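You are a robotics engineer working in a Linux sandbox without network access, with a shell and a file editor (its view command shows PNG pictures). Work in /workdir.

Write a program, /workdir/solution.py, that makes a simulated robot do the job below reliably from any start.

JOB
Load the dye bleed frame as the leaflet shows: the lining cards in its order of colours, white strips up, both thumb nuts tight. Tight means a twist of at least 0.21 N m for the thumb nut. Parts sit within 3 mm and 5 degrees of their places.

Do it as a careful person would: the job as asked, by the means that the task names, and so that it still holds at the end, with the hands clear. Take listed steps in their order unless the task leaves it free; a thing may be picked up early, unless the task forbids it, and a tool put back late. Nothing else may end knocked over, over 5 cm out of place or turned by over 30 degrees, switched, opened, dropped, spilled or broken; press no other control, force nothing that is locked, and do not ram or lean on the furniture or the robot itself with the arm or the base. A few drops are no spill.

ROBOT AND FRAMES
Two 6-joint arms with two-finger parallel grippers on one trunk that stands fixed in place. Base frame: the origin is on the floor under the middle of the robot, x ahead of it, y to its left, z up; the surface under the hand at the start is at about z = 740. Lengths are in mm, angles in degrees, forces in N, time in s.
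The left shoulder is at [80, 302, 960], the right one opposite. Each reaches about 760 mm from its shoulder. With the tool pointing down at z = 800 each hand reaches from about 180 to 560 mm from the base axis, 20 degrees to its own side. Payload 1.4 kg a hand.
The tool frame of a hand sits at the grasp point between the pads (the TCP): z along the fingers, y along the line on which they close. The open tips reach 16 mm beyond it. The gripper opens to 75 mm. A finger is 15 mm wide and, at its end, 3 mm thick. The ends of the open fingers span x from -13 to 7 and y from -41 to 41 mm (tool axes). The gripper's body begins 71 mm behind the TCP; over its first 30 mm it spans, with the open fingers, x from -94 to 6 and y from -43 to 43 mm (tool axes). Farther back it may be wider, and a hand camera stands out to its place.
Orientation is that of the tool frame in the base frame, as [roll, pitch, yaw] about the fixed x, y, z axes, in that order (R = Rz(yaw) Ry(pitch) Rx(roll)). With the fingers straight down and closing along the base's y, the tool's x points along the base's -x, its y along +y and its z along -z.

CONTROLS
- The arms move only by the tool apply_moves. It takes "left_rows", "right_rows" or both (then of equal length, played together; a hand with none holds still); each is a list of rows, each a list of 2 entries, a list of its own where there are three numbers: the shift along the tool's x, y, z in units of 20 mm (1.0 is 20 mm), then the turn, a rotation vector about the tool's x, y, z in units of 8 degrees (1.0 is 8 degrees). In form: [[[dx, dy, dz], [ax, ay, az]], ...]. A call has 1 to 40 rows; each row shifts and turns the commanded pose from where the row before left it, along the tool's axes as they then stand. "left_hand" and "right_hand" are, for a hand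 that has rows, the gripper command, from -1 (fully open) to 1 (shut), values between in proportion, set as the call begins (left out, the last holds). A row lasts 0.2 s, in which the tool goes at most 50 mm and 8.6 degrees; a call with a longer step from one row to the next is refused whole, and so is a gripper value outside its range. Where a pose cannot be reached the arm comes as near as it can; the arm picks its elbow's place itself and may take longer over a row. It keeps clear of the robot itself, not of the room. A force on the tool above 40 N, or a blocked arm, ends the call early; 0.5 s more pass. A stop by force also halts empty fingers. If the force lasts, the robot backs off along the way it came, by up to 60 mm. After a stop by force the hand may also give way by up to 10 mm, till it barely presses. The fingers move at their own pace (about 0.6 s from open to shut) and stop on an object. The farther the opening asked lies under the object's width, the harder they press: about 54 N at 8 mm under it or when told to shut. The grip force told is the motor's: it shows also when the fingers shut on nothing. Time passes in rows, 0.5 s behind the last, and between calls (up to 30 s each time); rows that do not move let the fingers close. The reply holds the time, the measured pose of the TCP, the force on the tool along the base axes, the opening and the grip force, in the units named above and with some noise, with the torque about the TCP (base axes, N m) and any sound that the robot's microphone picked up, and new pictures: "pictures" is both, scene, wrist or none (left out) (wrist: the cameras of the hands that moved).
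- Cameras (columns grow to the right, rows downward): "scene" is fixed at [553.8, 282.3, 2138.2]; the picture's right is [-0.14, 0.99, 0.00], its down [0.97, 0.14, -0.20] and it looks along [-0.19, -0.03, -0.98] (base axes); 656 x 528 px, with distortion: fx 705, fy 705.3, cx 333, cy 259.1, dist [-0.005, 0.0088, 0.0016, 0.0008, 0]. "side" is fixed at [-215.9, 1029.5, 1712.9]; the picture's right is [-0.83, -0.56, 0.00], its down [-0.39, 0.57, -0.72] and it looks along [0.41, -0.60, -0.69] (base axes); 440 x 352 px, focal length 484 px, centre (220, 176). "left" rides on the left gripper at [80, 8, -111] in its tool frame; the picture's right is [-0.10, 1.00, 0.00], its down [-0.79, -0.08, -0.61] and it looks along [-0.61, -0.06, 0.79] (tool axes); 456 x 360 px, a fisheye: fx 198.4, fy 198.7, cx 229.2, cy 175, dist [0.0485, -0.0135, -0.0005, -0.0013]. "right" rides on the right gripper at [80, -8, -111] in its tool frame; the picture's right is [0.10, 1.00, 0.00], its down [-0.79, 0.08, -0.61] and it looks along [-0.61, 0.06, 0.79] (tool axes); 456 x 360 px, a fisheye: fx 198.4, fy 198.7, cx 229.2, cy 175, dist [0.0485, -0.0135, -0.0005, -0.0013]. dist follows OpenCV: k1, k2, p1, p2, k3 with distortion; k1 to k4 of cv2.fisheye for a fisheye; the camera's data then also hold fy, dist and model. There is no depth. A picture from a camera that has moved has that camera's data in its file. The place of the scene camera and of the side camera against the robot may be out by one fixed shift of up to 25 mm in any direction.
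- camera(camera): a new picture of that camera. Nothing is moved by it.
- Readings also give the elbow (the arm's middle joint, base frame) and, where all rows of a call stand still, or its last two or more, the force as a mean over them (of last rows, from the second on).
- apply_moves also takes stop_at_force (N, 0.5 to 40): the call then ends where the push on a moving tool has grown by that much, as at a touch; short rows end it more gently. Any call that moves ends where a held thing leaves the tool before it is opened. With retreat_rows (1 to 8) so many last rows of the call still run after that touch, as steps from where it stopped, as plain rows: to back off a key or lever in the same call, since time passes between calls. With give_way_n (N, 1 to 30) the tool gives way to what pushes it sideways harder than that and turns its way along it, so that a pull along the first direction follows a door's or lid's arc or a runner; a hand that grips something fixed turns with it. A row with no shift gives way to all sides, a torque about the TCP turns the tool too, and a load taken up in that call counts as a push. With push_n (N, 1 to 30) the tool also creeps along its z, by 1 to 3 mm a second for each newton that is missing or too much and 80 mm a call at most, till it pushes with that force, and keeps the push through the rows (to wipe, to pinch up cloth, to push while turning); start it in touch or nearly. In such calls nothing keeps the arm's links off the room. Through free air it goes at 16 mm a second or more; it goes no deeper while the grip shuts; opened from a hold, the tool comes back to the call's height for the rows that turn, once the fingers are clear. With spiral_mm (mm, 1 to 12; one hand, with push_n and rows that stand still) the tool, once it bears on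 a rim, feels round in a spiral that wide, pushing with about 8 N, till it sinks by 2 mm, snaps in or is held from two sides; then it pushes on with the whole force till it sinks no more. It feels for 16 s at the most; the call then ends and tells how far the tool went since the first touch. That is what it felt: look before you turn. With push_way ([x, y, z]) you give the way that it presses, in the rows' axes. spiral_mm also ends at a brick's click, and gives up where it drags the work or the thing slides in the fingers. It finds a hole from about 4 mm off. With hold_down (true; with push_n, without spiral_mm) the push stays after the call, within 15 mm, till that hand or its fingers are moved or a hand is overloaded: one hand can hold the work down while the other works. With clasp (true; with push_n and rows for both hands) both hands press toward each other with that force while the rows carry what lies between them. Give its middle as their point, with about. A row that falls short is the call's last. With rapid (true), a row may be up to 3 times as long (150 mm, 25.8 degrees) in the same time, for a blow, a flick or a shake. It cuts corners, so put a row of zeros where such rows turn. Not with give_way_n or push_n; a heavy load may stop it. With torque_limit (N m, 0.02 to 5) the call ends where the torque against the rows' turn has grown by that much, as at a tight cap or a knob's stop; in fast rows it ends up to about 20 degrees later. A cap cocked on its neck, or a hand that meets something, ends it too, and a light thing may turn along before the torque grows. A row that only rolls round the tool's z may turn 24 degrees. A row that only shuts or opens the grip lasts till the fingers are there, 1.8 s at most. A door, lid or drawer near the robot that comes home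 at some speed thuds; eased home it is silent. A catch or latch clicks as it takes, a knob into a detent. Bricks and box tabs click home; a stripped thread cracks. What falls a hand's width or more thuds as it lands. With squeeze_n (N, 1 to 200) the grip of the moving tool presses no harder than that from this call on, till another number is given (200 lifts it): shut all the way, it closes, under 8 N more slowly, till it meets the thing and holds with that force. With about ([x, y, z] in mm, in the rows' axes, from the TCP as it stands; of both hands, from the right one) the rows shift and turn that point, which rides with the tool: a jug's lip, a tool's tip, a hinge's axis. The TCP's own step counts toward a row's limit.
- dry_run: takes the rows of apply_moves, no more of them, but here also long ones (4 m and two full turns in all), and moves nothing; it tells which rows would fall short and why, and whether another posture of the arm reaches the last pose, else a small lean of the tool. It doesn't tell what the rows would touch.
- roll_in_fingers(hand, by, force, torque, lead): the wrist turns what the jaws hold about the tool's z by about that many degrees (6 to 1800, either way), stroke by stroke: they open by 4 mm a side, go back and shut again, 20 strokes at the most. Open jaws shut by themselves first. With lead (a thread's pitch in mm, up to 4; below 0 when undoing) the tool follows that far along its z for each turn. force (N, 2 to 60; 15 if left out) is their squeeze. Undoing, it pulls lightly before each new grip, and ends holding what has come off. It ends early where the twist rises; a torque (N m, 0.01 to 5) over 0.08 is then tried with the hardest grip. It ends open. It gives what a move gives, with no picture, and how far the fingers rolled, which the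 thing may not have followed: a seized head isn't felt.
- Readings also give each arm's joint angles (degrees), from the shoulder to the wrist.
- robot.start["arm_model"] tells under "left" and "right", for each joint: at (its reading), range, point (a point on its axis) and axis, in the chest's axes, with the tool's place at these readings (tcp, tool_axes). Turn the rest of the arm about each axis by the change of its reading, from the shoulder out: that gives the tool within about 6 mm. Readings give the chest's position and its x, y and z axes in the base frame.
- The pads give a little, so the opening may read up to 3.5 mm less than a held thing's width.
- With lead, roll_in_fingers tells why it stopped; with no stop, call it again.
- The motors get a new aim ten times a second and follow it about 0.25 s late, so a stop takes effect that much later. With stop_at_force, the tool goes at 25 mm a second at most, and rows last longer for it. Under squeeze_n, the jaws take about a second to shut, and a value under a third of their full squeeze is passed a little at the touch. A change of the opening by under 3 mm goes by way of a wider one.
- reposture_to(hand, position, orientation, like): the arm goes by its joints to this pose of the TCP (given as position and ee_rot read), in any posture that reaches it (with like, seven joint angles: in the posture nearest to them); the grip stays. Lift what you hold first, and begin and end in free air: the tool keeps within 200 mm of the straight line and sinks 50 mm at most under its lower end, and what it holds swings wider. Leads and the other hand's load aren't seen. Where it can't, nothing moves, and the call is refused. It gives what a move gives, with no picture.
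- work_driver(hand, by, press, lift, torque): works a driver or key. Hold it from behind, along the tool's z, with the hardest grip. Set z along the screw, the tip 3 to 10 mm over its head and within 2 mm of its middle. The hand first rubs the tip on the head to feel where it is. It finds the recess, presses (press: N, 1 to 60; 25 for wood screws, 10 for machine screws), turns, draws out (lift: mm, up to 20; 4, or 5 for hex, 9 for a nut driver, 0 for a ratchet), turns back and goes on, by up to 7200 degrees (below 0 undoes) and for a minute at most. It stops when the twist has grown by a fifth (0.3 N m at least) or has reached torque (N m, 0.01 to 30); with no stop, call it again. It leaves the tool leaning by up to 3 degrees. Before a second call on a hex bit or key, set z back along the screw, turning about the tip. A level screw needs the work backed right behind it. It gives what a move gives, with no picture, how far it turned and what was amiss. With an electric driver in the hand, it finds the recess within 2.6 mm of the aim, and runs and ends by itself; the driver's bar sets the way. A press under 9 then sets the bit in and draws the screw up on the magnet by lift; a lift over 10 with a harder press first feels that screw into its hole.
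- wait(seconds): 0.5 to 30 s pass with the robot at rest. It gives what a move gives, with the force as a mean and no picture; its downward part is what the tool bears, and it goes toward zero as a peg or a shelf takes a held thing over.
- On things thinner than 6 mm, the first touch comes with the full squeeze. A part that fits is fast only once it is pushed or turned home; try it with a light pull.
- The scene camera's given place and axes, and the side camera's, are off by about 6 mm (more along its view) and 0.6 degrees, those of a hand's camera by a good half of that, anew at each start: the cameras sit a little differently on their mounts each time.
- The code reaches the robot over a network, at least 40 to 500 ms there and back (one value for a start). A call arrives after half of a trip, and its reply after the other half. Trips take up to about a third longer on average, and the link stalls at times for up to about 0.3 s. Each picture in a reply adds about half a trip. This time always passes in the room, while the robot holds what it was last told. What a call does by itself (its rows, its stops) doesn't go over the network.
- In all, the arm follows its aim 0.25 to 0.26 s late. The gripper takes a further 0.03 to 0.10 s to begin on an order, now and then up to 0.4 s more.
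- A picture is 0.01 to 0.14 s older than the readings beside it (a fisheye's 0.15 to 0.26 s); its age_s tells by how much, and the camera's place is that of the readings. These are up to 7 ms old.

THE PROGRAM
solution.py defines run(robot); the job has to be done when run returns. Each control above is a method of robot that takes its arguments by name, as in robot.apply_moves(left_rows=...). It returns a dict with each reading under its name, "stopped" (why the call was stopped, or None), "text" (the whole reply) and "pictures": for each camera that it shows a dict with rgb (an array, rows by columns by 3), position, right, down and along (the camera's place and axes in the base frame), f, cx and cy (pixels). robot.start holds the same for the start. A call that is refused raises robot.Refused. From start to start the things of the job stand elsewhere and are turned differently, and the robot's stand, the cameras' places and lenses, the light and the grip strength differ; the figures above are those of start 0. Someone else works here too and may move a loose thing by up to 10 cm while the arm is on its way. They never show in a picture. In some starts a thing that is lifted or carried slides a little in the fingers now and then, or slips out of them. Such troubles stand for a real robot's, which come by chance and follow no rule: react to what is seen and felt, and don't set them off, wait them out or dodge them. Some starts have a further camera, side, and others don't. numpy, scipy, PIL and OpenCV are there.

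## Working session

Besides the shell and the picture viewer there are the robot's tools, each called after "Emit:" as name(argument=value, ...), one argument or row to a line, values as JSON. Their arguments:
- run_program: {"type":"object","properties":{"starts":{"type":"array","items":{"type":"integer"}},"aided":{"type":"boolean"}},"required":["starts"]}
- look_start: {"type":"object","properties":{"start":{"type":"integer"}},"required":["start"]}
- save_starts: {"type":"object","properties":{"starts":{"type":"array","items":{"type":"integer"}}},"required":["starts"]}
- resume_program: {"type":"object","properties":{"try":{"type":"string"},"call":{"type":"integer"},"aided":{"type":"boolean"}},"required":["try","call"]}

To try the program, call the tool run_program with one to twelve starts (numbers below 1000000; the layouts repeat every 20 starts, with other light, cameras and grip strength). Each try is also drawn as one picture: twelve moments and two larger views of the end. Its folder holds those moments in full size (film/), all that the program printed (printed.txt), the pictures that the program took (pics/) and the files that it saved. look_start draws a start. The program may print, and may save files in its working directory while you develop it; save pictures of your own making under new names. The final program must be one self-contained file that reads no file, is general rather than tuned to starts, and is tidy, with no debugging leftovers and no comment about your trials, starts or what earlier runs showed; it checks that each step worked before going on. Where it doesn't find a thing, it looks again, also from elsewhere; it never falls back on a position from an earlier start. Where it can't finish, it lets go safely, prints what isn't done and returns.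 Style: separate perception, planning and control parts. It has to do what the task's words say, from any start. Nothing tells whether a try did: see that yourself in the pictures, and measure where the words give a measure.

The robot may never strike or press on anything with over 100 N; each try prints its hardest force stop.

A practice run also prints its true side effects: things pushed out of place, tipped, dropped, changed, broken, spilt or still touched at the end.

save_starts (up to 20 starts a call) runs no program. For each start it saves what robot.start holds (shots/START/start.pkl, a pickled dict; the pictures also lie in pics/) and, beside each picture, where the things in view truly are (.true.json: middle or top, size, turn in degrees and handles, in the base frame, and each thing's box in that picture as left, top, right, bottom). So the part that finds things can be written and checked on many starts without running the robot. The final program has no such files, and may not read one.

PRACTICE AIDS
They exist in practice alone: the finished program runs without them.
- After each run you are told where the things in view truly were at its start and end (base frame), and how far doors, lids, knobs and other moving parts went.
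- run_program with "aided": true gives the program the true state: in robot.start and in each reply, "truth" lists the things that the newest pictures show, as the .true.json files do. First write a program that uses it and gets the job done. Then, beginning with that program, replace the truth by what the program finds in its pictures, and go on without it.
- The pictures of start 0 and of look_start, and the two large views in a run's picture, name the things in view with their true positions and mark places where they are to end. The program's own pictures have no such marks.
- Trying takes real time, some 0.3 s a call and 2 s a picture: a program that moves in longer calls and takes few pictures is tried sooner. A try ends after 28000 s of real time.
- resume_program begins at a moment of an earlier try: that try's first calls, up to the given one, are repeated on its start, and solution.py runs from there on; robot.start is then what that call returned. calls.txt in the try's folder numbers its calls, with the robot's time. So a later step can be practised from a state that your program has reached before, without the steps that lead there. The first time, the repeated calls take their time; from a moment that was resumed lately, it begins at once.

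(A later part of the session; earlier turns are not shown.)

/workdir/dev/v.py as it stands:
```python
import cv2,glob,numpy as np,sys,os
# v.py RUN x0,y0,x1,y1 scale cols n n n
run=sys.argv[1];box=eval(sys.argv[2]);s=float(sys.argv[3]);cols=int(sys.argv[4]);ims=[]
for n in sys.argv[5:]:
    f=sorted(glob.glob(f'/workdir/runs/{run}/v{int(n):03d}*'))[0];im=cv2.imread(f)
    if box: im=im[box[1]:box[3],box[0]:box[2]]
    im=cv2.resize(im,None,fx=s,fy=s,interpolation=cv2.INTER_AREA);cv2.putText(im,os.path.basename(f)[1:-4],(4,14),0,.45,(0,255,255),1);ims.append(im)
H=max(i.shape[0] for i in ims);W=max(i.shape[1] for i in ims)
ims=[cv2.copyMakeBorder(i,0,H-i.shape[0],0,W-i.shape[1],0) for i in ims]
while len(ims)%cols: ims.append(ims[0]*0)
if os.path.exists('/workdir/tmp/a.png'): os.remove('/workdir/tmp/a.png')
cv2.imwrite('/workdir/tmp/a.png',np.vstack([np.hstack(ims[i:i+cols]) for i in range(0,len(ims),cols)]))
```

```bash
cd /workdir; cut -c1-170 runs/040_start7009/out.txt | grep -v "held \|seated pin" | head -130
```

```text
1177.9 #642 survey [('tray', 445, -92, 0), ('tray', 457, 487, 0), ('base', 588, 188, 0), ('pin t', 452, 227, 0), ('washe', 426, 255, 12), ('washe', 429, 196, 12), ('top p
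1177.9 #643 === FILL 13 top plate
1186.7 #645     level top plate [ 3.02  1.85 -7.71  0.34 -0.23 -4.34] sup 0.27 ev -30 z 4.3 v002
1186.7 #645     level top plate [ 3.02 -7.8  -7.37  0.25 -0.12  0.41] sup 0.28 ev -34 z 4.6 v003
1186.7 #645 !!! TROUBLE the top plate is not where it was
1188.9 #646      follow [539.15 -96.81 857.59] [-2.   0.  -1.3]
1194.4 #647 survey [('tray', 445, -92, 0), ('tray', 457, 487, 0), ('base', 588, 188, 0), ('pin t', 452, 227, 0), ('washe', 426, 255, 12), ('washe', 429, 196, 12), ('top p
1194.4 #648 === FILL 13 top plate
1202.8 #650     level top plate [ 2.53  2.72 -6.2   0.36 -0.26 -4.54] sup 0.32 ev -25 z 5.8 v005
1202.8 #650     level top plate [ 2.68 -7.   -5.86  0.32 -0.19  0.33] sup 0.30 ev -28 z 6.1 v006
1202.8 #650 !!! TROUBLE the top plate is not where it was
1205.1 #651      follow [534.46 -98.46 857.7 ] [-2.8 -1.9 -0.8]
1210.5 #652 survey [('tray', 445, -92, 0), ('tray', 457, 487, 0), ('base', 588, 188, 0), ('pin t', 452, 227, 0), ('washe', 425, 255, 12), ('washe', 429, 195, 12), ('top p
1210.5 #653 === FILL 13 top plate
1218.9 #655     level top plate [ 2.45  1.35 -8.35  0.4  -0.38 -3.87] sup 0.26 ev -32 z 3.7 v008
1218.9 #655     level top plate [ 2.69 -8.8  -8.48  0.39 -0.34  1.11] sup 0.27 ev -30 z 3.5 v009
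1218.9 #655 DRAW right
1222.5 #657     level tray [-0.42  9.    0.52 -0.02  0.34  0.02] sup 0.62 ev 162 z 0.5 v010
1222.5 #657     level tray [ 0.14 -3.15  0.2   0.03  0.35  0.79] sup 0.43 ev 22 z 0.2 v011
1228.4 #660     level tray [ 0.75  5.37  0.58  0.02 -0.14 -0.17] sup 0.89 ev 377 z 0.6 v012
1231.1 #662     settle True [-0.27  0.8   0.53 -0.26  0.4   0.03]
1232.5 #663      follow [413.88 -93.9  764.61] [ 0.1 -0.8  0.1]
1234.0 #664      follow [413.68 -93.41 763.61] [0.9 0.7 1.1]
1236.6 #665   shut 5.6 tips [6.23 6.25 8.97 8.99] [-1.6  0.   2.3]
1240.8 #666      follow [ 358.52 -118.32  763.2 ] [ 3.   1.3 -1.8]
1243.8 #668      follow [ 359.57 -119.87  788.98] [-0.8  0.6 -1.6]
1243.8 #668 pick right top plate [ 495.81 -113.56  752.91]
1251.8 #671     level top plate [-7.45  1.32  6.6  -0.02 -0.23  0.07] sup 0.31 ev -9 z 19.6 v013
1251.8 #671     level top plate [-1.16 -7.84 -4.02 -0.07  0.36 -4.38] sup 0.31 ev -27 z 8.9 v014
1251.8 #671 !!! TROUBLE the top plate is not where it was
1254.8 #672      follow [ 510.4  -112.28  856.61] [7.  0.4 0.1]
1260.0 #673 survey [('tray', 448, -113, 0), ('tray', 457, 487, 0), ('base', 588, 188, 0), ('pin t', 452, 227, 0), ('washe', 425, 255, 12), ('washe', 429, 196, 12), ('top 
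1260.0 #674 === FILL 13 top plate
1260.0 #674 pick left top plate [ 541.62 -103.42  752.  ]
1271.1 #677     level top plate [ 0.97  4.55 -8.76  1.73 -0.41 -0.37] sup 0.89 ev 88 z 3.2 v016
1273.7 #679     level top plate [ 5.67 -2.87 -2.8   0.49  1.37  1.05] sup 0.47 ev 3 z 9.2 v017
1275.1 #680     settle True [ 0.82 -0.19 -0.12 -0.07  0.11 -0.14]
1276.5 #681      follow [535.23 -94.51 766.37] [-2.4  1.7  1.2]
1278.1 #682      follow [535.02 -95.87 765.46] [-5.1  3.4  0.6]
1280.7 #683   shut 55.0 tips [ 8.63  8.65 15.29 15.32] [-1.  -0.7  1.4]
1282.4 #684      follow [531.99 -91.4  776.42] [ 3.4 -2.9 -3. ]
1283.2 #685     SLID from sup 0.20 ev -26
1288.2 #687     level base [ 2.51 -2.27  0.52 -0.22 -0.03  0.26] sup 0.87 ev 61 z 0.5 v019
1288.2 #687       at [-1.   3.  95.6] 
1288.2 #687  enter 86.0 tilt 2 drop 1.5 lean 40
1290.3 #689     level base [ 0.41  0.42  0.68 -0.18  0.29  0.11] sup 0.96 ev 69 z 0.7 v021
1290.3 #689       at [-0.1  0.9 81.5] 
1295.7 #694     settle True [ 0.39  0.21  1.14 -0.84  0.01  0.73]
1296.6 #695     level base [-0.74  0.51 -0.15 -0.18  0.24 -0.03] sup 0.94 ev 67 z -0.1 v023
1296.6 #695       at [ 0.5 -0.6 88.7] 
1298.2 #696      follow [586.79 199.76 846.46] [-0.6  0.2  0.4]
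1299.8 #697      follow [587.23 200.33 847.06] [4.3 1.  3. ]
1300.7 #698     level base [ 0.77  0.1  -0.2  -0.12  0.32  0.12] sup 0.93 ev 69 z -0.2 v025
1300.7 #698       at [ 0.7  0.4 85.6] 
1300.7 #698   excess -0.1 [3.4 0.1 1.4]
1300.7 #698   CAUGHT 86.0 top plate
1302.3 #699      follow [587.78 201.03 868.19] [-2.9 -0.1 -2.4]
1304.0 #701     level base [-2.04  0.39 -0.67  0.    0.06 -0.42] sup 0.87 ev 60 z -0.7 v027
1304.0 #701       at [  2.1   1.3 101.4] 
1304.0 #701  enter 86.0 tilt 2 drop 1.5 lean 40
1306.2 #703     level base [-1.13  0.09 -0.78 -0.04  0.27  0.  ] sup 0.92 ev 63 z -0.8 v029
1306.2 #703       at [ 1.8  1.7 85.8] 
1317.0 #713     settle False [-0.23 -2.14  4.3   0.34 -0.1   0.41]
1317.9 #714     level base [ 2.26 -0.61  0.28 -0.11  0.24  0.24] sup 0.92 ev 68 z 0.3 v031
1317.9 #714       at [-0.1  0.6 83.7] 
1328.7 #724     settle False [ 0.25 -0.22  5.41  0.29  0.08  0.58]
1329.6 #725     level base [ 0.01  0.33  0.6  -0.13  0.17 -0.04] sup 0.92 ev 64 z 0.6 v033
1329.6 #725       at [-0.   0.6 83.6] 
1331.2 #726      follow [586.75 198.48 842.8 ] [-0.7 -0.7 -1.3]
1332.2 #727      follow [586.92 197.01 837.42] [ 3.1 -0.7 -1.1]
1333.1 #728     level base [-1.46  0.21  0.54 -0.1   0.21 -0.09] sup 0.97 ev 66 z 0.5 v035
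1333.1 #728       at [-0.2  0.7 75.4] 
1333.1 #728   excess -10.5 [ 3.5 -0.2 -1.8]
1333.1 #728   passed 86.0 top plate
1334.9 #729      follow [586.94 197.11 830.59] [1.1 1.7 3. ]
1336.4 #730      follow [586.62 197.69 829.56] [-4.2 -0.1  0.9]
1337.8 #731      follow [587.3  198.19 829.77] [0.4 0.2 4.3]
1338.7 #732     level base [ 1.17  0.19 -1.45 -0.06  0.17  0.05] sup 0.92 ev 69 z -1.4 v037
1338.7 #732       at [-0.3  0.3 69.7] 
1338.7 #732   let go at [  -0.07    0.37   68.29   -0.77   -2.01 -179.87] [ 0.1 -0.2  2.9]
1341.7 #734      follow [587.92 197.71 852.  ] [-0.2  0.8 -1.4]
1342.6 #735     level base [-1.19 -0.29  0.53  0.01  0.22 -0.12] sup 0.81 ev 54 z 0.5 v039
1342.6 #735     seated top plate [-0.13  0.58  9.65 -0.17 -0.05  0.04] sup 0.91 ev 90 z 70.2 v040
1342.6 #735   NOT FILLED
1348.7 #738     level base [-1.56  0.56 -0.09  0.1  -0.12 -0.15] sup 0.89 ev 59 z -0.1 v041
1348.7 #738     seated top plate [ 1.03  0.57 10.4  -0.6   0.39 -0.  ] sup 0.87 ev 83 z 70.3 v042
1348.7 #738   NOT FILLED
1352.7 #740     level base [ 3.28  0.16 -1.39  0.31 -0.07  0.3 ] sup 0.90 ev 76 z -1.4 v043
1352.7 #740     seated top plate [ 1.01 -0.22  9.57 -1.17 -0.61  0.7 ] sup 0.91 ev 106 z 68.2 v044
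1352.7 #740   NOT FILLED
1358.8 #742     level base [-3.53 -0.12 -0.15 -0.   -0.16 -0.41] sup 0.85 ev 65 z -0.1 v045
1358.8 #742     seated top plate [ 0.04 -0.1   8.19 -6.92  0.77  0.2 ] sup 0.76 ev 88 z 68.0 v046
1358.8 #742   NOT FILLED
1358.8 #742 !!! TROUBLE the top plate does not sit right
1360.3 #743      follow [564.73 205.01 916.45] [-4.6  0.6 -2. ]
1365.5 #744 survey [('tray', 406, -124, 0), ('tray', 457, 487, 0), ('base', 587, 188, 0), ('pin t', 452, 227, 0), ('washe', 426, 255, 12), ('washe', 429, 196, 12), ('thum
1365.5 #745 === FILL 13 top plate
1374.6 #748     level base [ 0.54 -0.21 -1.25  0.12 -0.03 -0.25] sup 0.86 ev 54 z -1.2 v048
1374.6 #748     seated top plate [ 1.01  0.26 10.45 -0.87  0.52  0.18] sup 0.84 ev 83 z 69.2 v049
1374.6 #748   NOT FILLED
1378.6 #750     level base [ 2.11 -0.28 -1.44  0.3  -0.14  0.36] sup 0.91 ev 72 z -1.4 v050
1378.6 #750     seated top plate [ 1.02  0.02 10.07 -0.83 -0.39  0.59] sup 0.89 ev 103 z 68.6 v051
1378.6 #750   NOT FILLED
1384.7 #752     level base [-3.47 -0.28 -0.08  0.13 -0.15 -0.45] sup 0.84 ev 63 z -0.1 v052
1384.7 #752     seated top plate [ 1.42  1.5  11.34 -2.11 -0.51  0.69] sup 0.72 ev 88 z 71.3 v053
1384.7 #752   NOT FILLED
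1384.7 #752 RETRIEVE
1384.7 #752   suspects []
1384.7 #752 LIFT OUT
1387.6 #754     level base [ 3.7   0.57 -2.41  0.39  0.29  0.49] sup 0.82 ev 58 z -2.4 v054
1396.5 #761     settle False [-1.33  0.71 -0.97  0.33  0.77 -0.2 ]
1398.0 #762      follow [590.79 194.48 825.38] [-0.3 -0.3  0.4]
1399.6 #763      follow [591.36 193.31 825.17] [1.2 0.  0.6]
1402.3 #764   shut 55.2 tips [69.92 66.47 75.21 71.76] [ 2.1 -0.9  3.5]
1404.7 #765      follow [593.67 193.9  853.28] [ 2.9  0.4 -0.3]
1407.4 #768     level base [-2.89 -0.63  0.24 -0.13  0.17 -0.19] sup 0.88 ev 56 z 0.2 v056
1407.4 #768       at [ 3.1  5.4 95. ] 
1407.4 #768  enter 86.0 tilt 2 drop 6.0 lean 31
1409.5 #770     level base [-0.06 -0.06  0.45 -0.1   0.31 -0.04] sup 0.93 ev 63 z 0.4 v058
1409.5 #770       at [ 1.3  1.2 85.9] 
1419.1 #779     settle True [ 0.13 -0.44 -1.44  0.32  0.09 -0.34]
1420.0 #780     level base [ 1.25  0.36 -0.77 -0.09  0.11  0.18] sup 0.92 ev 66 z -0.8 v060
1420.0 #780       at [-0.6 -1.3 91.8] 
1421.6 #781      follow [587.01 194.01 835.27] [1.6 0.7 0.1]
1422.6 #782      follow [586.77 193.12 826.43] [ 5.4 -0.1 -2. ]
1423.5 #783     level base [-0.41 -0.17  0.81 -0.29  0.2  -0.14] sup 0.90 ev 53 z 0.8 v062
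1423.5 #783       at [-0.2  0.5 69.7] 
1423.5 #783   excess -16.3 [ 5.3 -0.2 -2.2]
1423.5 #783   passed 86.0 top plate
1424.8 #784      follow [586.83 193.31 825.35] [0.8 0.1 1.5]
```

```bash
cd /workdir; cut -c1-150 runs/040_start7009/out.txt | grep -v "held \|seated pin\|level base\|follow" | sed -n '92,150p'; python3 dev/v.py 040_start7009 None 0.7 4 3 6 9 16 17 19 39 40 | tail -1
```

```text
1445.5 #795   NOT FILLED
1445.5 #795 !!! TROUBLE the top plate does not sit right
1452.2 #797 survey [('tray', 406, -124, 0), ('tray', 457, 487, 0), ('base', 587, 188, 0), ('pin t', 452, 227, 0), ('washe', 425, 255, 12), ('washe', 4
1452.2 #798 === FILL 13 top plate
1461.1 #801     seated top plate [ 0.89  0.54 10.59 -0.58  0.31  0.2 ] sup 0.85 ev 86 z 69.0 v076
1461.1 #801   NOT FILLED
1465.1 #803     seated top plate [ 0.82 -0.05  9.69 -0.34 -0.69  0.75] sup 0.90 ev 99 z 68.7 v078
1465.1 #803   NOT FILLED
1471.2 #805     seated top plate [ 1.14  1.02 10.73 -3.12 -0.28  0.77] sup 0.72 ev 85 z 70.2 v080
1471.2 #805   NOT FILLED
1471.2 #805 RETRIEVE
1471.2 #805   suspects []
1471.2 #805 LIFT OUT
1482.4 #814     settle True [ 0.23 -0.31 -1.19 -0.17  0.83  0.16]
1489.4 #818   shut 55.4 tips [68.56 64.38 73.72 69.53] [ 0.7 -0.1  0.3]
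1495.0 #822       at [ 2.1  1.9 96.1] 
1495.0 #822  enter 86.0 tilt 2 drop 9.0 lean 30
1497.1 #824       at [ 1.2  3.1 85.9] 
1508.0 #834     settle False [ 0.11 -1.56  4.48  0.39 -0.24  0.69]
1508.8 #835       at [-1.   0.5 84.3] 
1519.5 #845     settle False [ 0.97  1.14  1.09 -0.04 -0.36 -0.02]
1520.3 #846       at [ 0.6 -1.3 89.1] 
1524.0 #849       at [ 0.1  0.6 72.2] 
1524.0 #849   excess -13.7 [ 4.5 -1.1 -0.7]
1524.0 #849   passed 86.0 top plate
1526.0 #851       at [ 0.   0.7 70.1] 
1526.0 #851   let go at [   0.19    0.75   69.23   -0.32   -3.02 -179.96] [-0.2  0.4 -0.3]
1530.0 #854     seated top plate [-0.85  0.18 -0.63  0.12  0.06 -0.71] sup 0.82 ev 69 z 59.3 v096
1530.0 #854 END built 14 cpu 23
```

View /workdir/tmp/a.png

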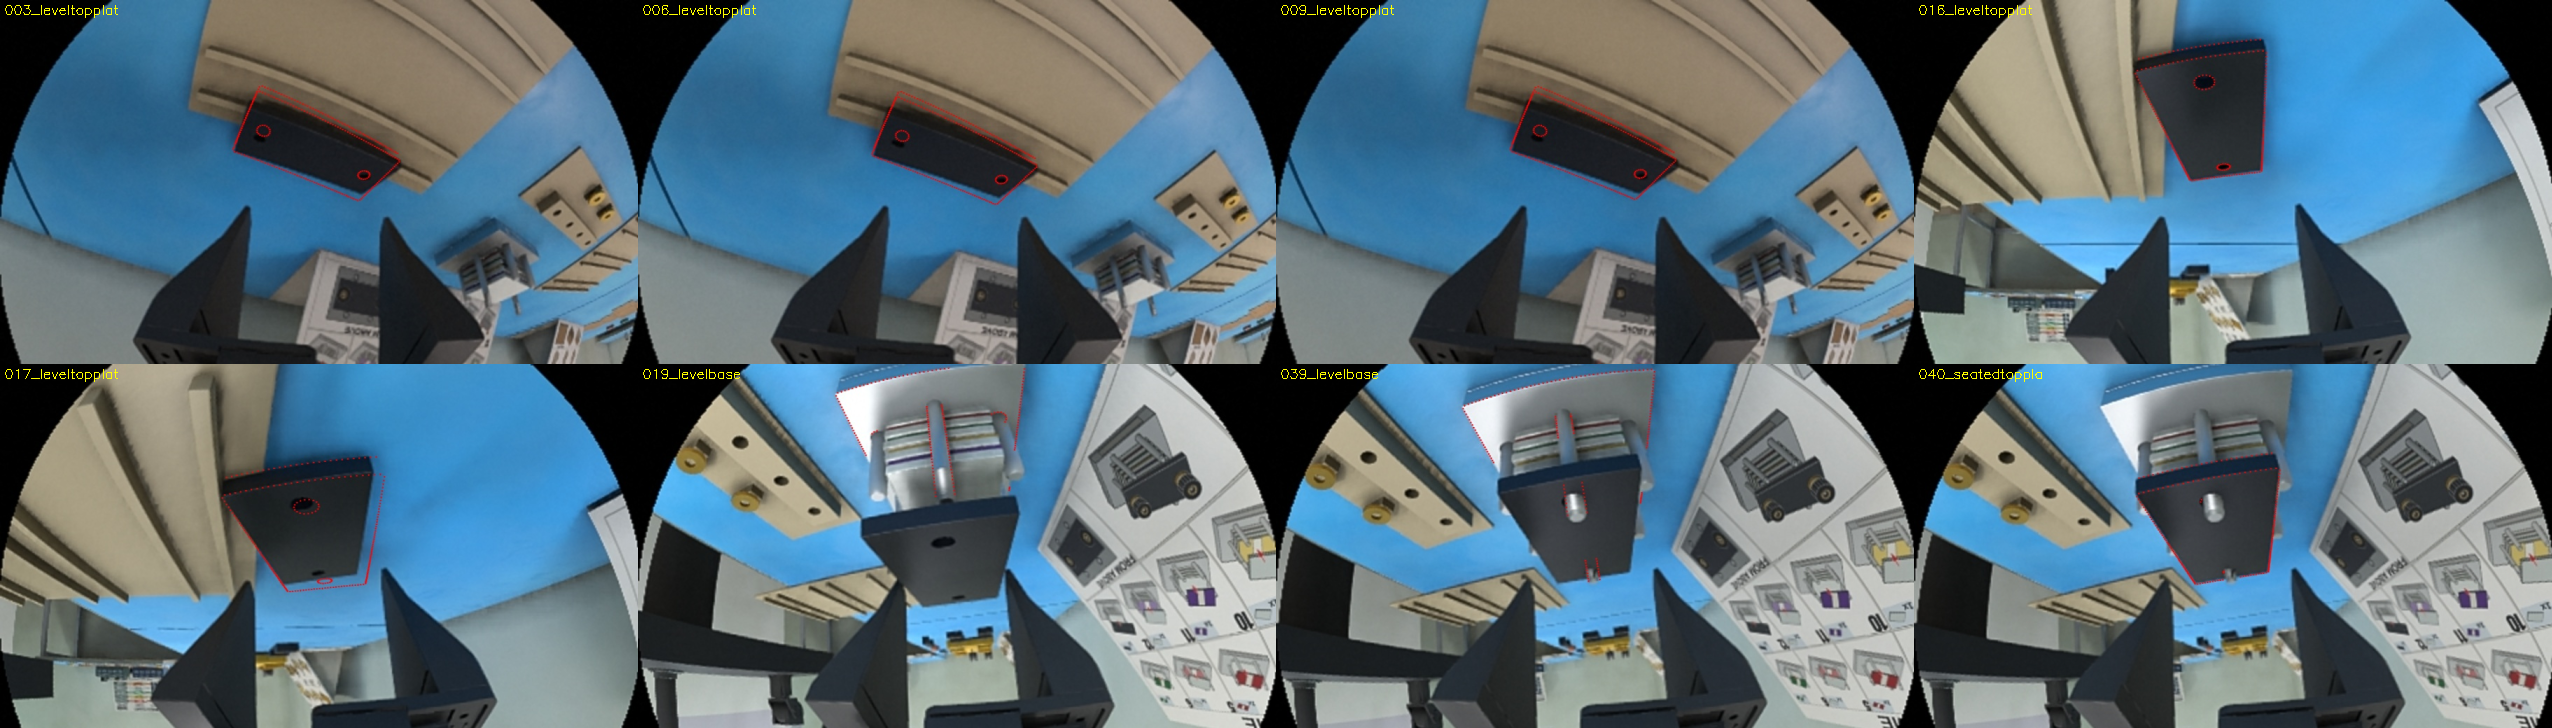

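```bash
cd /workdir; cat src/35_kit.py; cat src/65_insertion.py; grep -n "def watch_load" -B1 -A32 src/60_control.py
```

```text
# ======================================================================================
# The kit. A part's frame lies in the middle of its underside, x along its length.
# Bevelled parts are modelled as small as they look.
# ======================================================================================


class Kind:
    """A kind of thing: its solids, the height of its upper face, its width, and the turn after
    which it looks the same (0 for round things)."""

    def __init__(self, name, solids, face, width, period=180):
        self.name, self.solids, self.face, self.width, self.period = name, solids, face, width, period
        self.is_round = period == 0

    @property
    def half(self):
        """Half the length and the width of its main solid."""
        return np.abs(self.solids[0].corners()[:, :2]).max(axis=0)


HOLES = [(27.0, 35.0), (27.0, -35.0), (-27.0, 35.0), (-27.0, -35.0)]
STUDS = [(43.0, 0.0), (-43.0, 0.0)]
DECK, HOLE_FLOOR, PIN_TOP, STUD_TOP, TRAY_FLOOR, RAIL_TOP = 18.0, 4.0, 64.0, 86.0, 4.0, 12.0

MOUTHS = [Mark(5.4, DECK, *hole) for hole in HOLES]
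SHANKS = [Rod(4, DECK, STUD_TOP, *stud) for stud in STUDS]
BASE = Kind("base", [Block(129.6, 95.7, 0, DECK, tint="filled")] + MOUTHS + SHANKS
            + [Block(14, 70, 0, DECK - 1, end, traced=None, tint="plain") for end in (-52, 52)], DECK, 96)
DECK_LINES = ([Rod(6.5, DECK - 1, DECK, *hole) for hole in HOLES] + [Block(4, 98, 14, DECK, x) for x in (-65, 65)]
              + [Block(132, 4, 14, DECK, 0, y) for y in (-48, 48)])
PIN = Kind("pin", [Rod(5, 0, 60, traced=("sides", "top", "bottom"), tint="steel", chamfer=1.5)], 60, 10, 0)
FALLEN_PIN = Kind("fallen pin", [Roller(5, 60, 1.5, tint="steel")]
                  + [Patch(3.5, 0, end, tint="not steel") for end in (-38, 38)], 5, 10)
PIN_BY_ENDS = Kind("fallen pin (by its ends)", [Roller(5, 60, 1.5, crosswise=True)], 5, 60)
ROLLERS = [FALLEN_PIN, PIN_BY_ENDS]
PLATE = Kind("plate", [Block(75, 57, 0, 6, traced="all", tint="pale", bevel=1.5)], 6, 58)
CARDS = {colour: Kind(colour + " card", [Block(74.7, 56.7, 0, 3, traced="silhouette", tint=colour),
                                         Block(18.1, 53.7, 3, 3, tone=1, tint="plain")], 3, 57)
         for colour in ("red", "green", "yellow", "purple")}
TOP_PLATE = Kind("top plate", [Block(116, 56, 0, 8, traced="all", tone=-1, tint="dark")]
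                 + [Mark(4.7, 8, *stud, tone=0) for stud in STUDS], 8, 56)
WASHER = Kind("washer", [Rod(12, 0, 3, traced=("top", "bottom"), tint="yellow"), Mark(4.5, 3, tone=0)], 3, 24, 0)
NUT = Kind("thumb nut", [Rod(14, 5, 16, traced=("sides", "top", "bottom"), tone=-1, tint="dark"),
                         Rod(9, 0, 5, traced=(), tone=-1), Mark(6.9, 16, tone=1, tint="bright"), Mark(4.3, 16)],
           16, 28, 0)
LAYERS = [*CARDS.values(), TOP_PLATE, PLATE]

TRAY_ROWS = (-100.0, 0.0, 100.0)
RAILS = [row + side for row in TRAY_ROWS for side in (-16.0, 16.0)]
RAIL = Kind("rail", [Block(20, 5.6, 0, RAIL_TOP - TRAY_FLOOR)], RAIL_TOP - TRAY_FLOOR, 5.6)
TRAY = Kind("tray", [Block(210, 270, 0, TRAY_FLOOR, tint="filled")]
            + [Block(189, 5.6, TRAY_FLOOR, RAIL_TOP, 0, rail) for rail in RAILS], TRAY_FLOOR, 210)
HOMES = {PIN: [shift(x, 21.5, TRAY_FLOOR) for x in (-66.0, -22.0, 22.0, 66.0)],
         WASHER: [shift(x, -25.0, RAIL_TOP) for x in (-30.0, 30.0)]}
PIN_TRAY = Kind("pin tray", [Block(228, 83, 0, TRAY_FLOOR, tint="filled"), Block(168, 26, TRAY_FLOOR, 18, 0, 21.5)]
                + [Block(14, 26, TRAY_FLOOR, RAIL_TOP, *home[:2, 3], traced=None, tint="yellow")
                   for home in HOMES[WASHER]], TRAY_FLOOR, 83, 360)
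LEAFLET_HEIGHT, LEAFLET_SLOPE, LEAFLET_ROW = 303.0, 60.0, 88.0
LEAFLET = Kind("leaflet", [Block(LEAFLET_HEIGHT, 425, -20, 0)], 0, 425, 360)

FIXTURES = {TRAY: 2, PIN_TRAY: 1, BASE: 1}
PARTS = {**dict.fromkeys(LAYERS, 1), PLATE: 5, NUT: 2, WASHER: 2}
KIT = {**FIXTURES, **PARTS, PIN: 4}


def is_same_part(kind, other):
    return kind is other or {kind, other} <= {PIN, *ROLLERS}


def stood_up(held):
    """The pose of a fallen pin in the tool frame as that of a pin whose top is the gripped end."""
    return held @ turn(z=180 * (inv(held)[0, 3] < 0)) @ FALLEN_PIN.solids[0].laid



# ======================================================================================
# Control: leading a held part down to its seat, under the eye of the hand's camera.
# ======================================================================================

FINE, LOOSE = np.array([0.55, 0.55, 2.0, 1.5, 1.5, 1.0]), np.array([1.0, 1.0, 1.5, 1.5, 1.5, 1.5])
HOVER = 3.0


class Insertion:
    """`deck` is the base's pose as the hand last saw it; heights are those of the part's underside
    over the base's foot. `bias` shifts the aim along the direction that the camera judges worst."""

    def __init__(self, world, arm, slot, placement, bias):
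        self.world, self.arm, self.slot, self.placement = world, arm, slot, placement
        self.deck, self.bias, self.planned_grip = world.base.pose, bias, arm.load.pose
        self.clear_height = slot.gates[0].height + 6

    def tool(self, height):
        part = self.deck @ shift(*self.slot.seat[:2, 3], height) @ self.placement.attitude @ shift(x=self.bias)
        return part @ inv(self.arm.load.pose)

    def part(self):
        """The held part's pose on the base."""
        return inv(self.deck) @ self.arm.load_shape[1]

    def watch(self, doubt=5.0, clear=False):
        arm, view = self.arm, self.arm.look()
        if not arm.holds(self.slot.kind):
            raise Trouble(f"the {self.slot.kind.name} has left the fingers")
        self.deck = self.world.locate_base(view, doubt, [arm.load_shape])
        if self.slot.kind is not PIN:
            arm.watch_load(view, self.world.posts(self.deck), clear)
        elif clear:
            arm.watch_load(view.against([(MOUTHS, self.deck)]), self.world.posts(self.deck), clear)

    def has_swung(self):
        return norm(as_step(inv(self.planned_grip) @ self.arm.load.pose)[3:]) > 9

    def lead_down(self):
        """Takes the part as far down as the fingers go; tells whether it got there."""
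        return all(self.enter(gate) for gate in self.slot.gates) and (self.slot.kind is NUT or self.lower())

    def align(self, height):
        """Holds the part just over a height, so that a dip of the shoulder brings it there."""
        arm, failures = self.arm, 0
        arm.glide(self.tool(height + HOVER + 0.5), 5)
        for _ in range(5):
            self.watch()
            goal, point = self.tool(height), arm.load.pose[:3, 3]
            if failures > 1 or self.has_swung() or within(arm.aiming_miss(goal, point, HOVER)[0] / (1.4 * FINE)):
                break
            failures += not arm.settle(goal, point, FINE, HOVER)

    def enter(self, gate):
        arm = self.arm
        slack = gate.across * np.sin(np.radians(tilt_of(self.placement.attitude)))
        self.align(gate.height + slack)
        if self.has_swung():
            return False
        arm.dip(arm.load.pose[:3, 3], height_of(self.deck) + gate.height + slack - 3.5)
        arm.glide(self.tool(gate.height - slack - 7), 1.5, in_touch=True)
        self.watch()
        excess = self.excess(gate)
        if self.slot.kind is PIN and excess > -2:
            arm.load.pose = arm.load.pose @ shift(z=-excess)
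        at_release = self.slot.seat[2, 3] + self.placement.drop + slack - gate.height
        return excess < max(-2.0, at_release + 1.5) and not self.has_swung()

    def excess(self, gate):
        """How far the highest of the corners that must pass is still above the gate."""
        return apply(self.part(), gate.corners)[:, 2].max() - gate.height

    def lower(self):
        arm, slot = self.arm, self.slot
        height = slot.seat[2, 3] + (-1.0 if slot.kind is PIN else self.placement.drop)
        arm.glide(self.tool(height), 3, in_touch=True)
        for press in (0, 3):
            if self.part()[2, 3] > height + 3:
                arm.dip(arm.load.pose[:3, 3], height_of(self.deck) + height - press)
        self.watch()
        leeway = {PIN: 9, TOP_PLATE: 14, WASHER: 10}.get(slot.kind, 5)
        return self.part()[2, 3] < height + leeway and not self.has_swung()

    def withdraw(self):
        self.arm.rise(max(5.0, self.clear_height + 8 - self.part()[2, 3]), 4)

    def release(self):
        clear = self.tool(self.clear_height)
        self.arm.let_go()
        self.arm.glide(clear, 6, in_touch=True)


# ======================================================================================
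# Control: screwing a thumb nut down, with a look and a new grip before each stroke.
# ======================================================================================

RISING_TWIST, FIRM_TWIST, TIGHT_TWIST = 0.17, 0.30, 0.46
MOST_STROKES = 70


class Screwing:
    """`nut` is the nut's pose as the hand last saw it; a stroke turns it from `first` to `last`."""

    def __init__(self, world, arm, slot):
        self.world, self.arm, self.slot = world, arm, slot
        self.deck = world.base.pose
        self.nut = self.deck @ slot.seat @ shift(z=5)
        cost, (self.grip, self.first, self.last) = plan_stroke(arm, self.nut, world)
        if cost == np.inf:
            raise Trouble("the thumb nut cannot be turned where it is")

    def tool(self, yaw, press=0.0):
        return self.nut @ shift(z=-press) @ turn(z=yaw) @ self.grip

    def swing(self, first, last, press=0.0):
        yaws = np.linspace(first, last, int(abs(last - first) / 7.5) + 2)[1:]
        self.arm.follow([self.arm.calibration.joints(self.tool(yaw, press)) for yaw in yaws], in_touch=True)

    def left_to_go(self):
        return (inv(self.deck @ self.slot.seat) @ self.nut)[2, 3]

    def watch(self, view, expected):
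        found = fit_seated(view, NUT, expected, [(SHANKS, self.deck)])
        if found.support > 0.3:
            self.nut = shift(*(found.pose - self.deck)[:3, 3]) @ self.deck

    def descend(self):
        """Brings the open fingers from above the nut to its sides."""
        view = self.arm.look()
        self.deck = self.world.locate_base(view, 120)
        self.nut = self.deck @ self.slot.seat @ shift(z=5)
        self.watch(view, self.deck @ self.slot.seat)
        self.arm.glide(self.tool(self.first, -18), 6)
        self.arm.glide(self.tool(self.first), 5, in_touch=True)

    def take_hold(self):
        self.watch(self.arm.look(), self.nut @ shift(z=-2))
        self.arm.settle(self.tool(self.first), inv(self.grip)[:3, 3], LOOSE, tries=4)
        self.arm.shut(HANDLING[NUT].squeeze)
        if not self.arm.holds(NUT):
            raise Trouble("the fingers missed the thumb nut")

    def stroke(self, twist):
        """Turns the nut clockwise, the more slowly the more it resists, and lets go.
        Gives the turn at the end, and whether the nut was firm there."""
        yaw, firm_for = self.first, 0.0
        while yaw > self.last and twist < TIGHT_TWIST and firm_for < 40:
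            step = min(yaw - self.last, 2.5 if twist >= RISING_TWIST else 20.0 if self.left_to_go() < 4 else 100.0)
            self.swing(yaw, yaw - step, 2.0)
            yaw, twist = yaw - step, self.arm.moment[2]
            firm_for = (firm_for + min(step, 2.5)) * (twist >= FIRM_TWIST)
        eased = yaw + 2 * (twist > RISING_TWIST)
        self.swing(eased, eased)
        self.arm.open(opening_for(NUT))
        return yaw, twist >= TIGHT_TWIST or firm_for >= 40

    def tighten(self):
        """Goes on until the nut is firm in two strokes running."""
        was_firm = False
        for _ in range(MOST_STROKES):
            self.take_hold()
            yaw, is_firm = self.stroke(RISING_TWIST * was_firm)
            if was_firm and is_firm:
                self.arm.rise(25)
                if self.left_to_go() > 6:
                    raise Trouble("the thumb nut jams above its seat")
                return
            was_firm = is_firm
            self.swing(yaw, self.first)
        raise Trouble("the thumb nut does not get tight")


61-
62:    def watch_load(self, view, hidden_by=(), clear=False):
63-        """Checks how the load sits in the fingers. Only a `clear` view may refine what is known."""
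64-        if not self.holds(self.load.kind):
65-            raise Trouble(f"the {self.load.kind.name} has left the fingers")
66-        steady, slid = fit_held(view, self.load.kind, self.load_shape[1], hidden_by)
67-        if slid or (clear and steady.support > LEAST_SUPPORT):
68-            self.load.pose = inv(self.pose) @ (slid or steady).pose
69-
70-    def rows_to(self, joints):
71-        """Rows that take the commanded pose to these joint angles, rounded as the robot rounds."""
72-        goal, rows = forward(self.side, joints.clip(JOINT_LOW + 0.3, JOINT_HIGH - 0.3)), []
73-        step = as_step(inv(self.aim) @ goal)
74-        for left in range(int(max(norm(step[:3]) / 48, norm(step[3:]) / 8.3)) + 1, 0, -1):
75-            step = as_step(inv(self.aim) @ goal) / left
76-            step = np.r_[step[:3].round(1), step[3:].round(2)]
77-            self.aim = self.aim @ motion(step)
78-            rows.append([(step[:3] / ROW_SHIFT).tolist(), (step[3:] / ROW_TURN).tolist()])
79-        return rows
80-
81-    def play(self, rows, **options):
82-        for first in range(0, len(rows), MOST_ROWS):
83-            self.read(self.robot.apply_moves(**{self.side + "_rows": rows[first:first + MOST_ROWS]}, **options))
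84-            if self.reply["stopped"]:
85-                self.aim, self.aim_known = forward(self.side, self.joints), False
86-                raise Trouble(f"the {self.side} arm was stopped: {self.reply['stopped']}")
87-
88-    def take_aim(self):
89-        """After a stop, makes the commanded pose known again. The hand must be in free air."""
90-        self.aim, self.aim_known = forward(self.side, self.joints + self.lead(0)), True
91-        self.read(self.robot.reposture_to(
92-            hand=self.side, position=self.aim[:3, 3].tolist(),
93-            orientation=Rotation.from_matrix(self.aim[:3, :3]).as_euler("xyz", degrees=True).tolist()))
94-
```

```bash
cd /workdir; grep -n "#68[3-9]\|#72[5-9]\|#73[0-5]\|#78[3-9]\|#79[0-2]\|#849\|#85" runs/040_start7009/out.txt | cut -c1-170; python3 dev/v.py 040_start7009 100,40,380,300 0.6 4 18 36 38 42 44 46 95 96 | tail -1
```

```text
40:1280.7 #683   shut 55.0 tips [ 8.63  8.65 15.29 15.32] [-1.  -0.7  1.4]
41:1282.4 #684      follow [531.99 -91.4  776.42] [ 3.4 -2.9 -3. ]
42:1283.2 #685     SLID from sup 0.20 ev -26
43:1283.2 #685     held top plate [ 3.36 -0.56 -6.44 -2.39  0.4  -0.5 ] sup 0.77 ev 48 z 14.4 v018
44:1288.2 #687     level base [ 2.51 -2.27  0.52 -0.22 -0.03  0.26] sup 0.87 ev 61 z 0.5 v019
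45:1288.2 #687     held top plate [ 0.66  0.09 -0.02 -0.54 -0.01  0.14] sup 0.85 ev 76 z 96.2 v020
46:1288.2 #687       at [-1.   3.  95.6] 
47:1288.2 #687  enter 86.0 tilt 2 drop 1.5 lean 40
48:1290.3 #689     level base [ 0.41  0.42  0.68 -0.18  0.29  0.11] sup 0.96 ev 69 z 0.7 v021
49:1290.3 #689     held top plate [ 0.13  0.21  0.06  0.31 -0.15  0.42] sup 0.82 ev 60 z 82.2 v022
50:1290.3 #689       at [-0.1  0.9 81.5] 
75:1329.6 #725     level base [ 0.01  0.33  0.6  -0.13  0.17 -0.04] sup 0.92 ev 64 z 0.6 v033
76:1329.6 #725     held top plate [-0.27 -0.01  0.08 -0.23 -0.   -0.02] sup 0.86 ev 64 z 84.3 v034
77:1329.6 #725       at [-0.   0.6 83.6] 
78:1331.2 #726      follow [586.75 198.48 842.8 ] [-0.7 -0.7 -1.3]
79:1332.2 #727      follow [586.92 197.01 837.42] [ 3.1 -0.7 -1.1]
80:1333.1 #728     level base [-1.46  0.21  0.54 -0.1   0.21 -0.09] sup 0.97 ev 66 z 0.5 v035
81:1333.1 #728     held top plate [-0.58  0.12  0.12  0.29 -0.01  0.27] sup 0.84 ev 54 z 76.0 v036
82:1333.1 #728       at [-0.2  0.7 75.4] 
83:1333.1 #728   excess -10.5 [ 3.5 -0.2 -1.8]
84:1333.1 #728   passed 86.0 top plate
85:1334.9 #729      follow [586.94 197.11 830.59] [1.1 1.7 3. ]
86:1336.4 #730      follow [586.62 197.69 829.56] [-4.2 -0.1  0.9]
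87:1337.8 #731      follow [587.3  198.19 829.77] [0.4 0.2 4.3]
88:1338.7 #732     level base [ 1.17  0.19 -1.45 -0.06  0.17  0.05] sup 0.92 ev 69 z -1.4 v037
89:1338.7 #732     held top plate [ 0.05  0.07  0.1  -0.05  0.1   0.15] sup 0.86 ev 60 z 68.4 v038
90:1338.7 #732       at [-0.3  0.3 69.7] 
91:1338.7 #732   let go at [  -0.07    0.37   68.29   -0.77   -2.01 -179.87] [ 0.1 -0.2  2.9]
92:1341.7 #734      follow [587.92 197.71 852.  ] [-0.2  0.8 -1.4]
93:1342.6 #735     level base [-1.19 -0.29  0.53  0.01  0.22 -0.12] sup 0.81 ev 54 z 0.5 v039
94:1342.6 #735     seated top plate [-0.13  0.58  9.65 -0.17 -0.05  0.04] sup 0.91 ev 90 z 70.2 v040
95:1342.6 #735   NOT FILLED
141:1423.5 #783     level base [-0.41 -0.17  0.81 -0.29  0.2  -0.14] sup 0.90 ev 53 z 0.8 v062
142:1423.5 #783     held top plate [ 0.03 -0.    0.01  0.13 -0.2   0.02] sup 0.85 ev 60 z 70.5 v063
143:1423.5 #783       at [-0.2  0.5 69.7] 
144:1423.5 #783   excess -16.3 [ 5.3 -0.2 -2.2]
145:1423.5 #783   passed 86.0 top plate
146:1424.8 #784      follow [586.83 193.31 825.35] [0.8 0.1 1.5]
147:1425.6 #785     level base [ 0.45 -0.07  0.03 -0.25  0.24  0.12] sup 0.91 ev 61 z 0.0 v064
148:1425.6 #785     held top plate [ 0.05 -0.01  0.01  0.1  -0.18  0.02] sup 0.89 ev 64 z 69.6 v065
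149:1425.6 #785       at [-0.2  0.5 69.6] 
150:1425.6 #785   let go at [   0.08    0.77   69.63   -0.37   -3.37 -179.95] [3.1 0.9 0. ]
151:1428.7 #787      follow [588.83 194.12 855.25] [-3.9  0.5 -1.4]
152:1429.5 #788     level base [ 0.39  0.14 -0.74  0.16  0.07 -0.29] sup 0.80 ev 59 z -0.7 v066
153:1429.5 #788     seated top plate [ 0.55  0.46 10.24 -0.06  0.03  0.48] sup 0.93 ev 91 z 69.5 v067
154:1429.5 #788   NOT FILLED
155:1435.5 #791     level base [-2.19 -0.09 -0.23  0.1   0.02 -0.11] sup 0.88 ev 57 z -0.2 v068
156:1435.5 #791     seated top plate [ 1.    0.66 10.58 -0.41  0.33  0.16] sup 0.87 ev 86 z 70.3 v069
157:1435.5 #791   NOT FILLED
205:1524.0 #849     level base [-0.18  0.21  0.68 -0.17  0.09 -0.15] sup 0.92 ev 57 z 0.7 v091
206:1524.0 #849     held top plate [-0.05  0.06 -0.02 -0.24 -0.24  0.06] sup 0.79 ev 54 z 72.9 v092
207:1524.0 #849       at [ 0.1  0.6 72.2] 
208:1524.0 #849   excess -13.7 [ 4.5 -1.1 -0.7]
209:1524.0 #849   passed 86.0 top plate
210:1525.2 #850      follow [586.71 195.   822.52] [ 0.2 -0.1 -0.5]
211:1526.0 #851     level base [ 0.37  0.41 -0.87 -0.07  0.15  0.01] sup 0.91 ev 58 z -0.9 v093
212:1526.0 #851     held top plate [ 0.07  0.03 -0.02  0.12 -0.14  0.03] sup 0.86 ev 62 z 69.2 v094
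213:1526.0 #851       at [ 0.   0.7 70.1] 
214:1526.0 #851   let go at [   0.19    0.75   69.23   -0.32   -3.02 -179.96] [-0.2  0.4 -0.3]
215:1529.1 #853      follow [588.69 195.23 847.44] [ 6.1 -0.4  0.5]
216:1530.0 #854     level base [ 0.02 -0.78 -0.09 -0.22  0.09 -0.01] sup 0.88 ev 69 z -0.1 v095
217:1530.0 #854     seated top plate [-0.85  0.18 -0.63  0.12  0.06 -0.71] sup 0.82 ev 69 z 59.3 v096
218:1530.0 #854 END built 14 cpu 23
```

View /workdir/tmp/a.png

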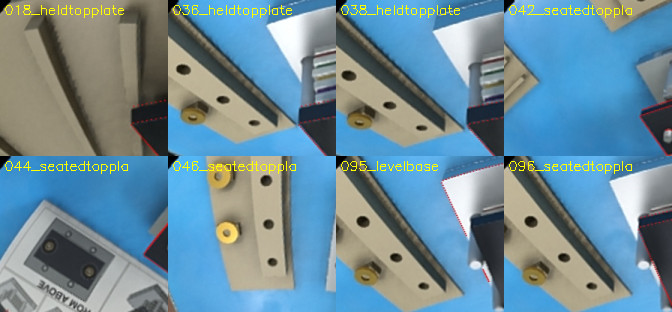

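```bash
cd /workdir; python3 dev/v.py 040_start7009 250,150,700,520 1.3 3 38 42 44 46 69 96 | tail -1
```

```text
(no output)
```

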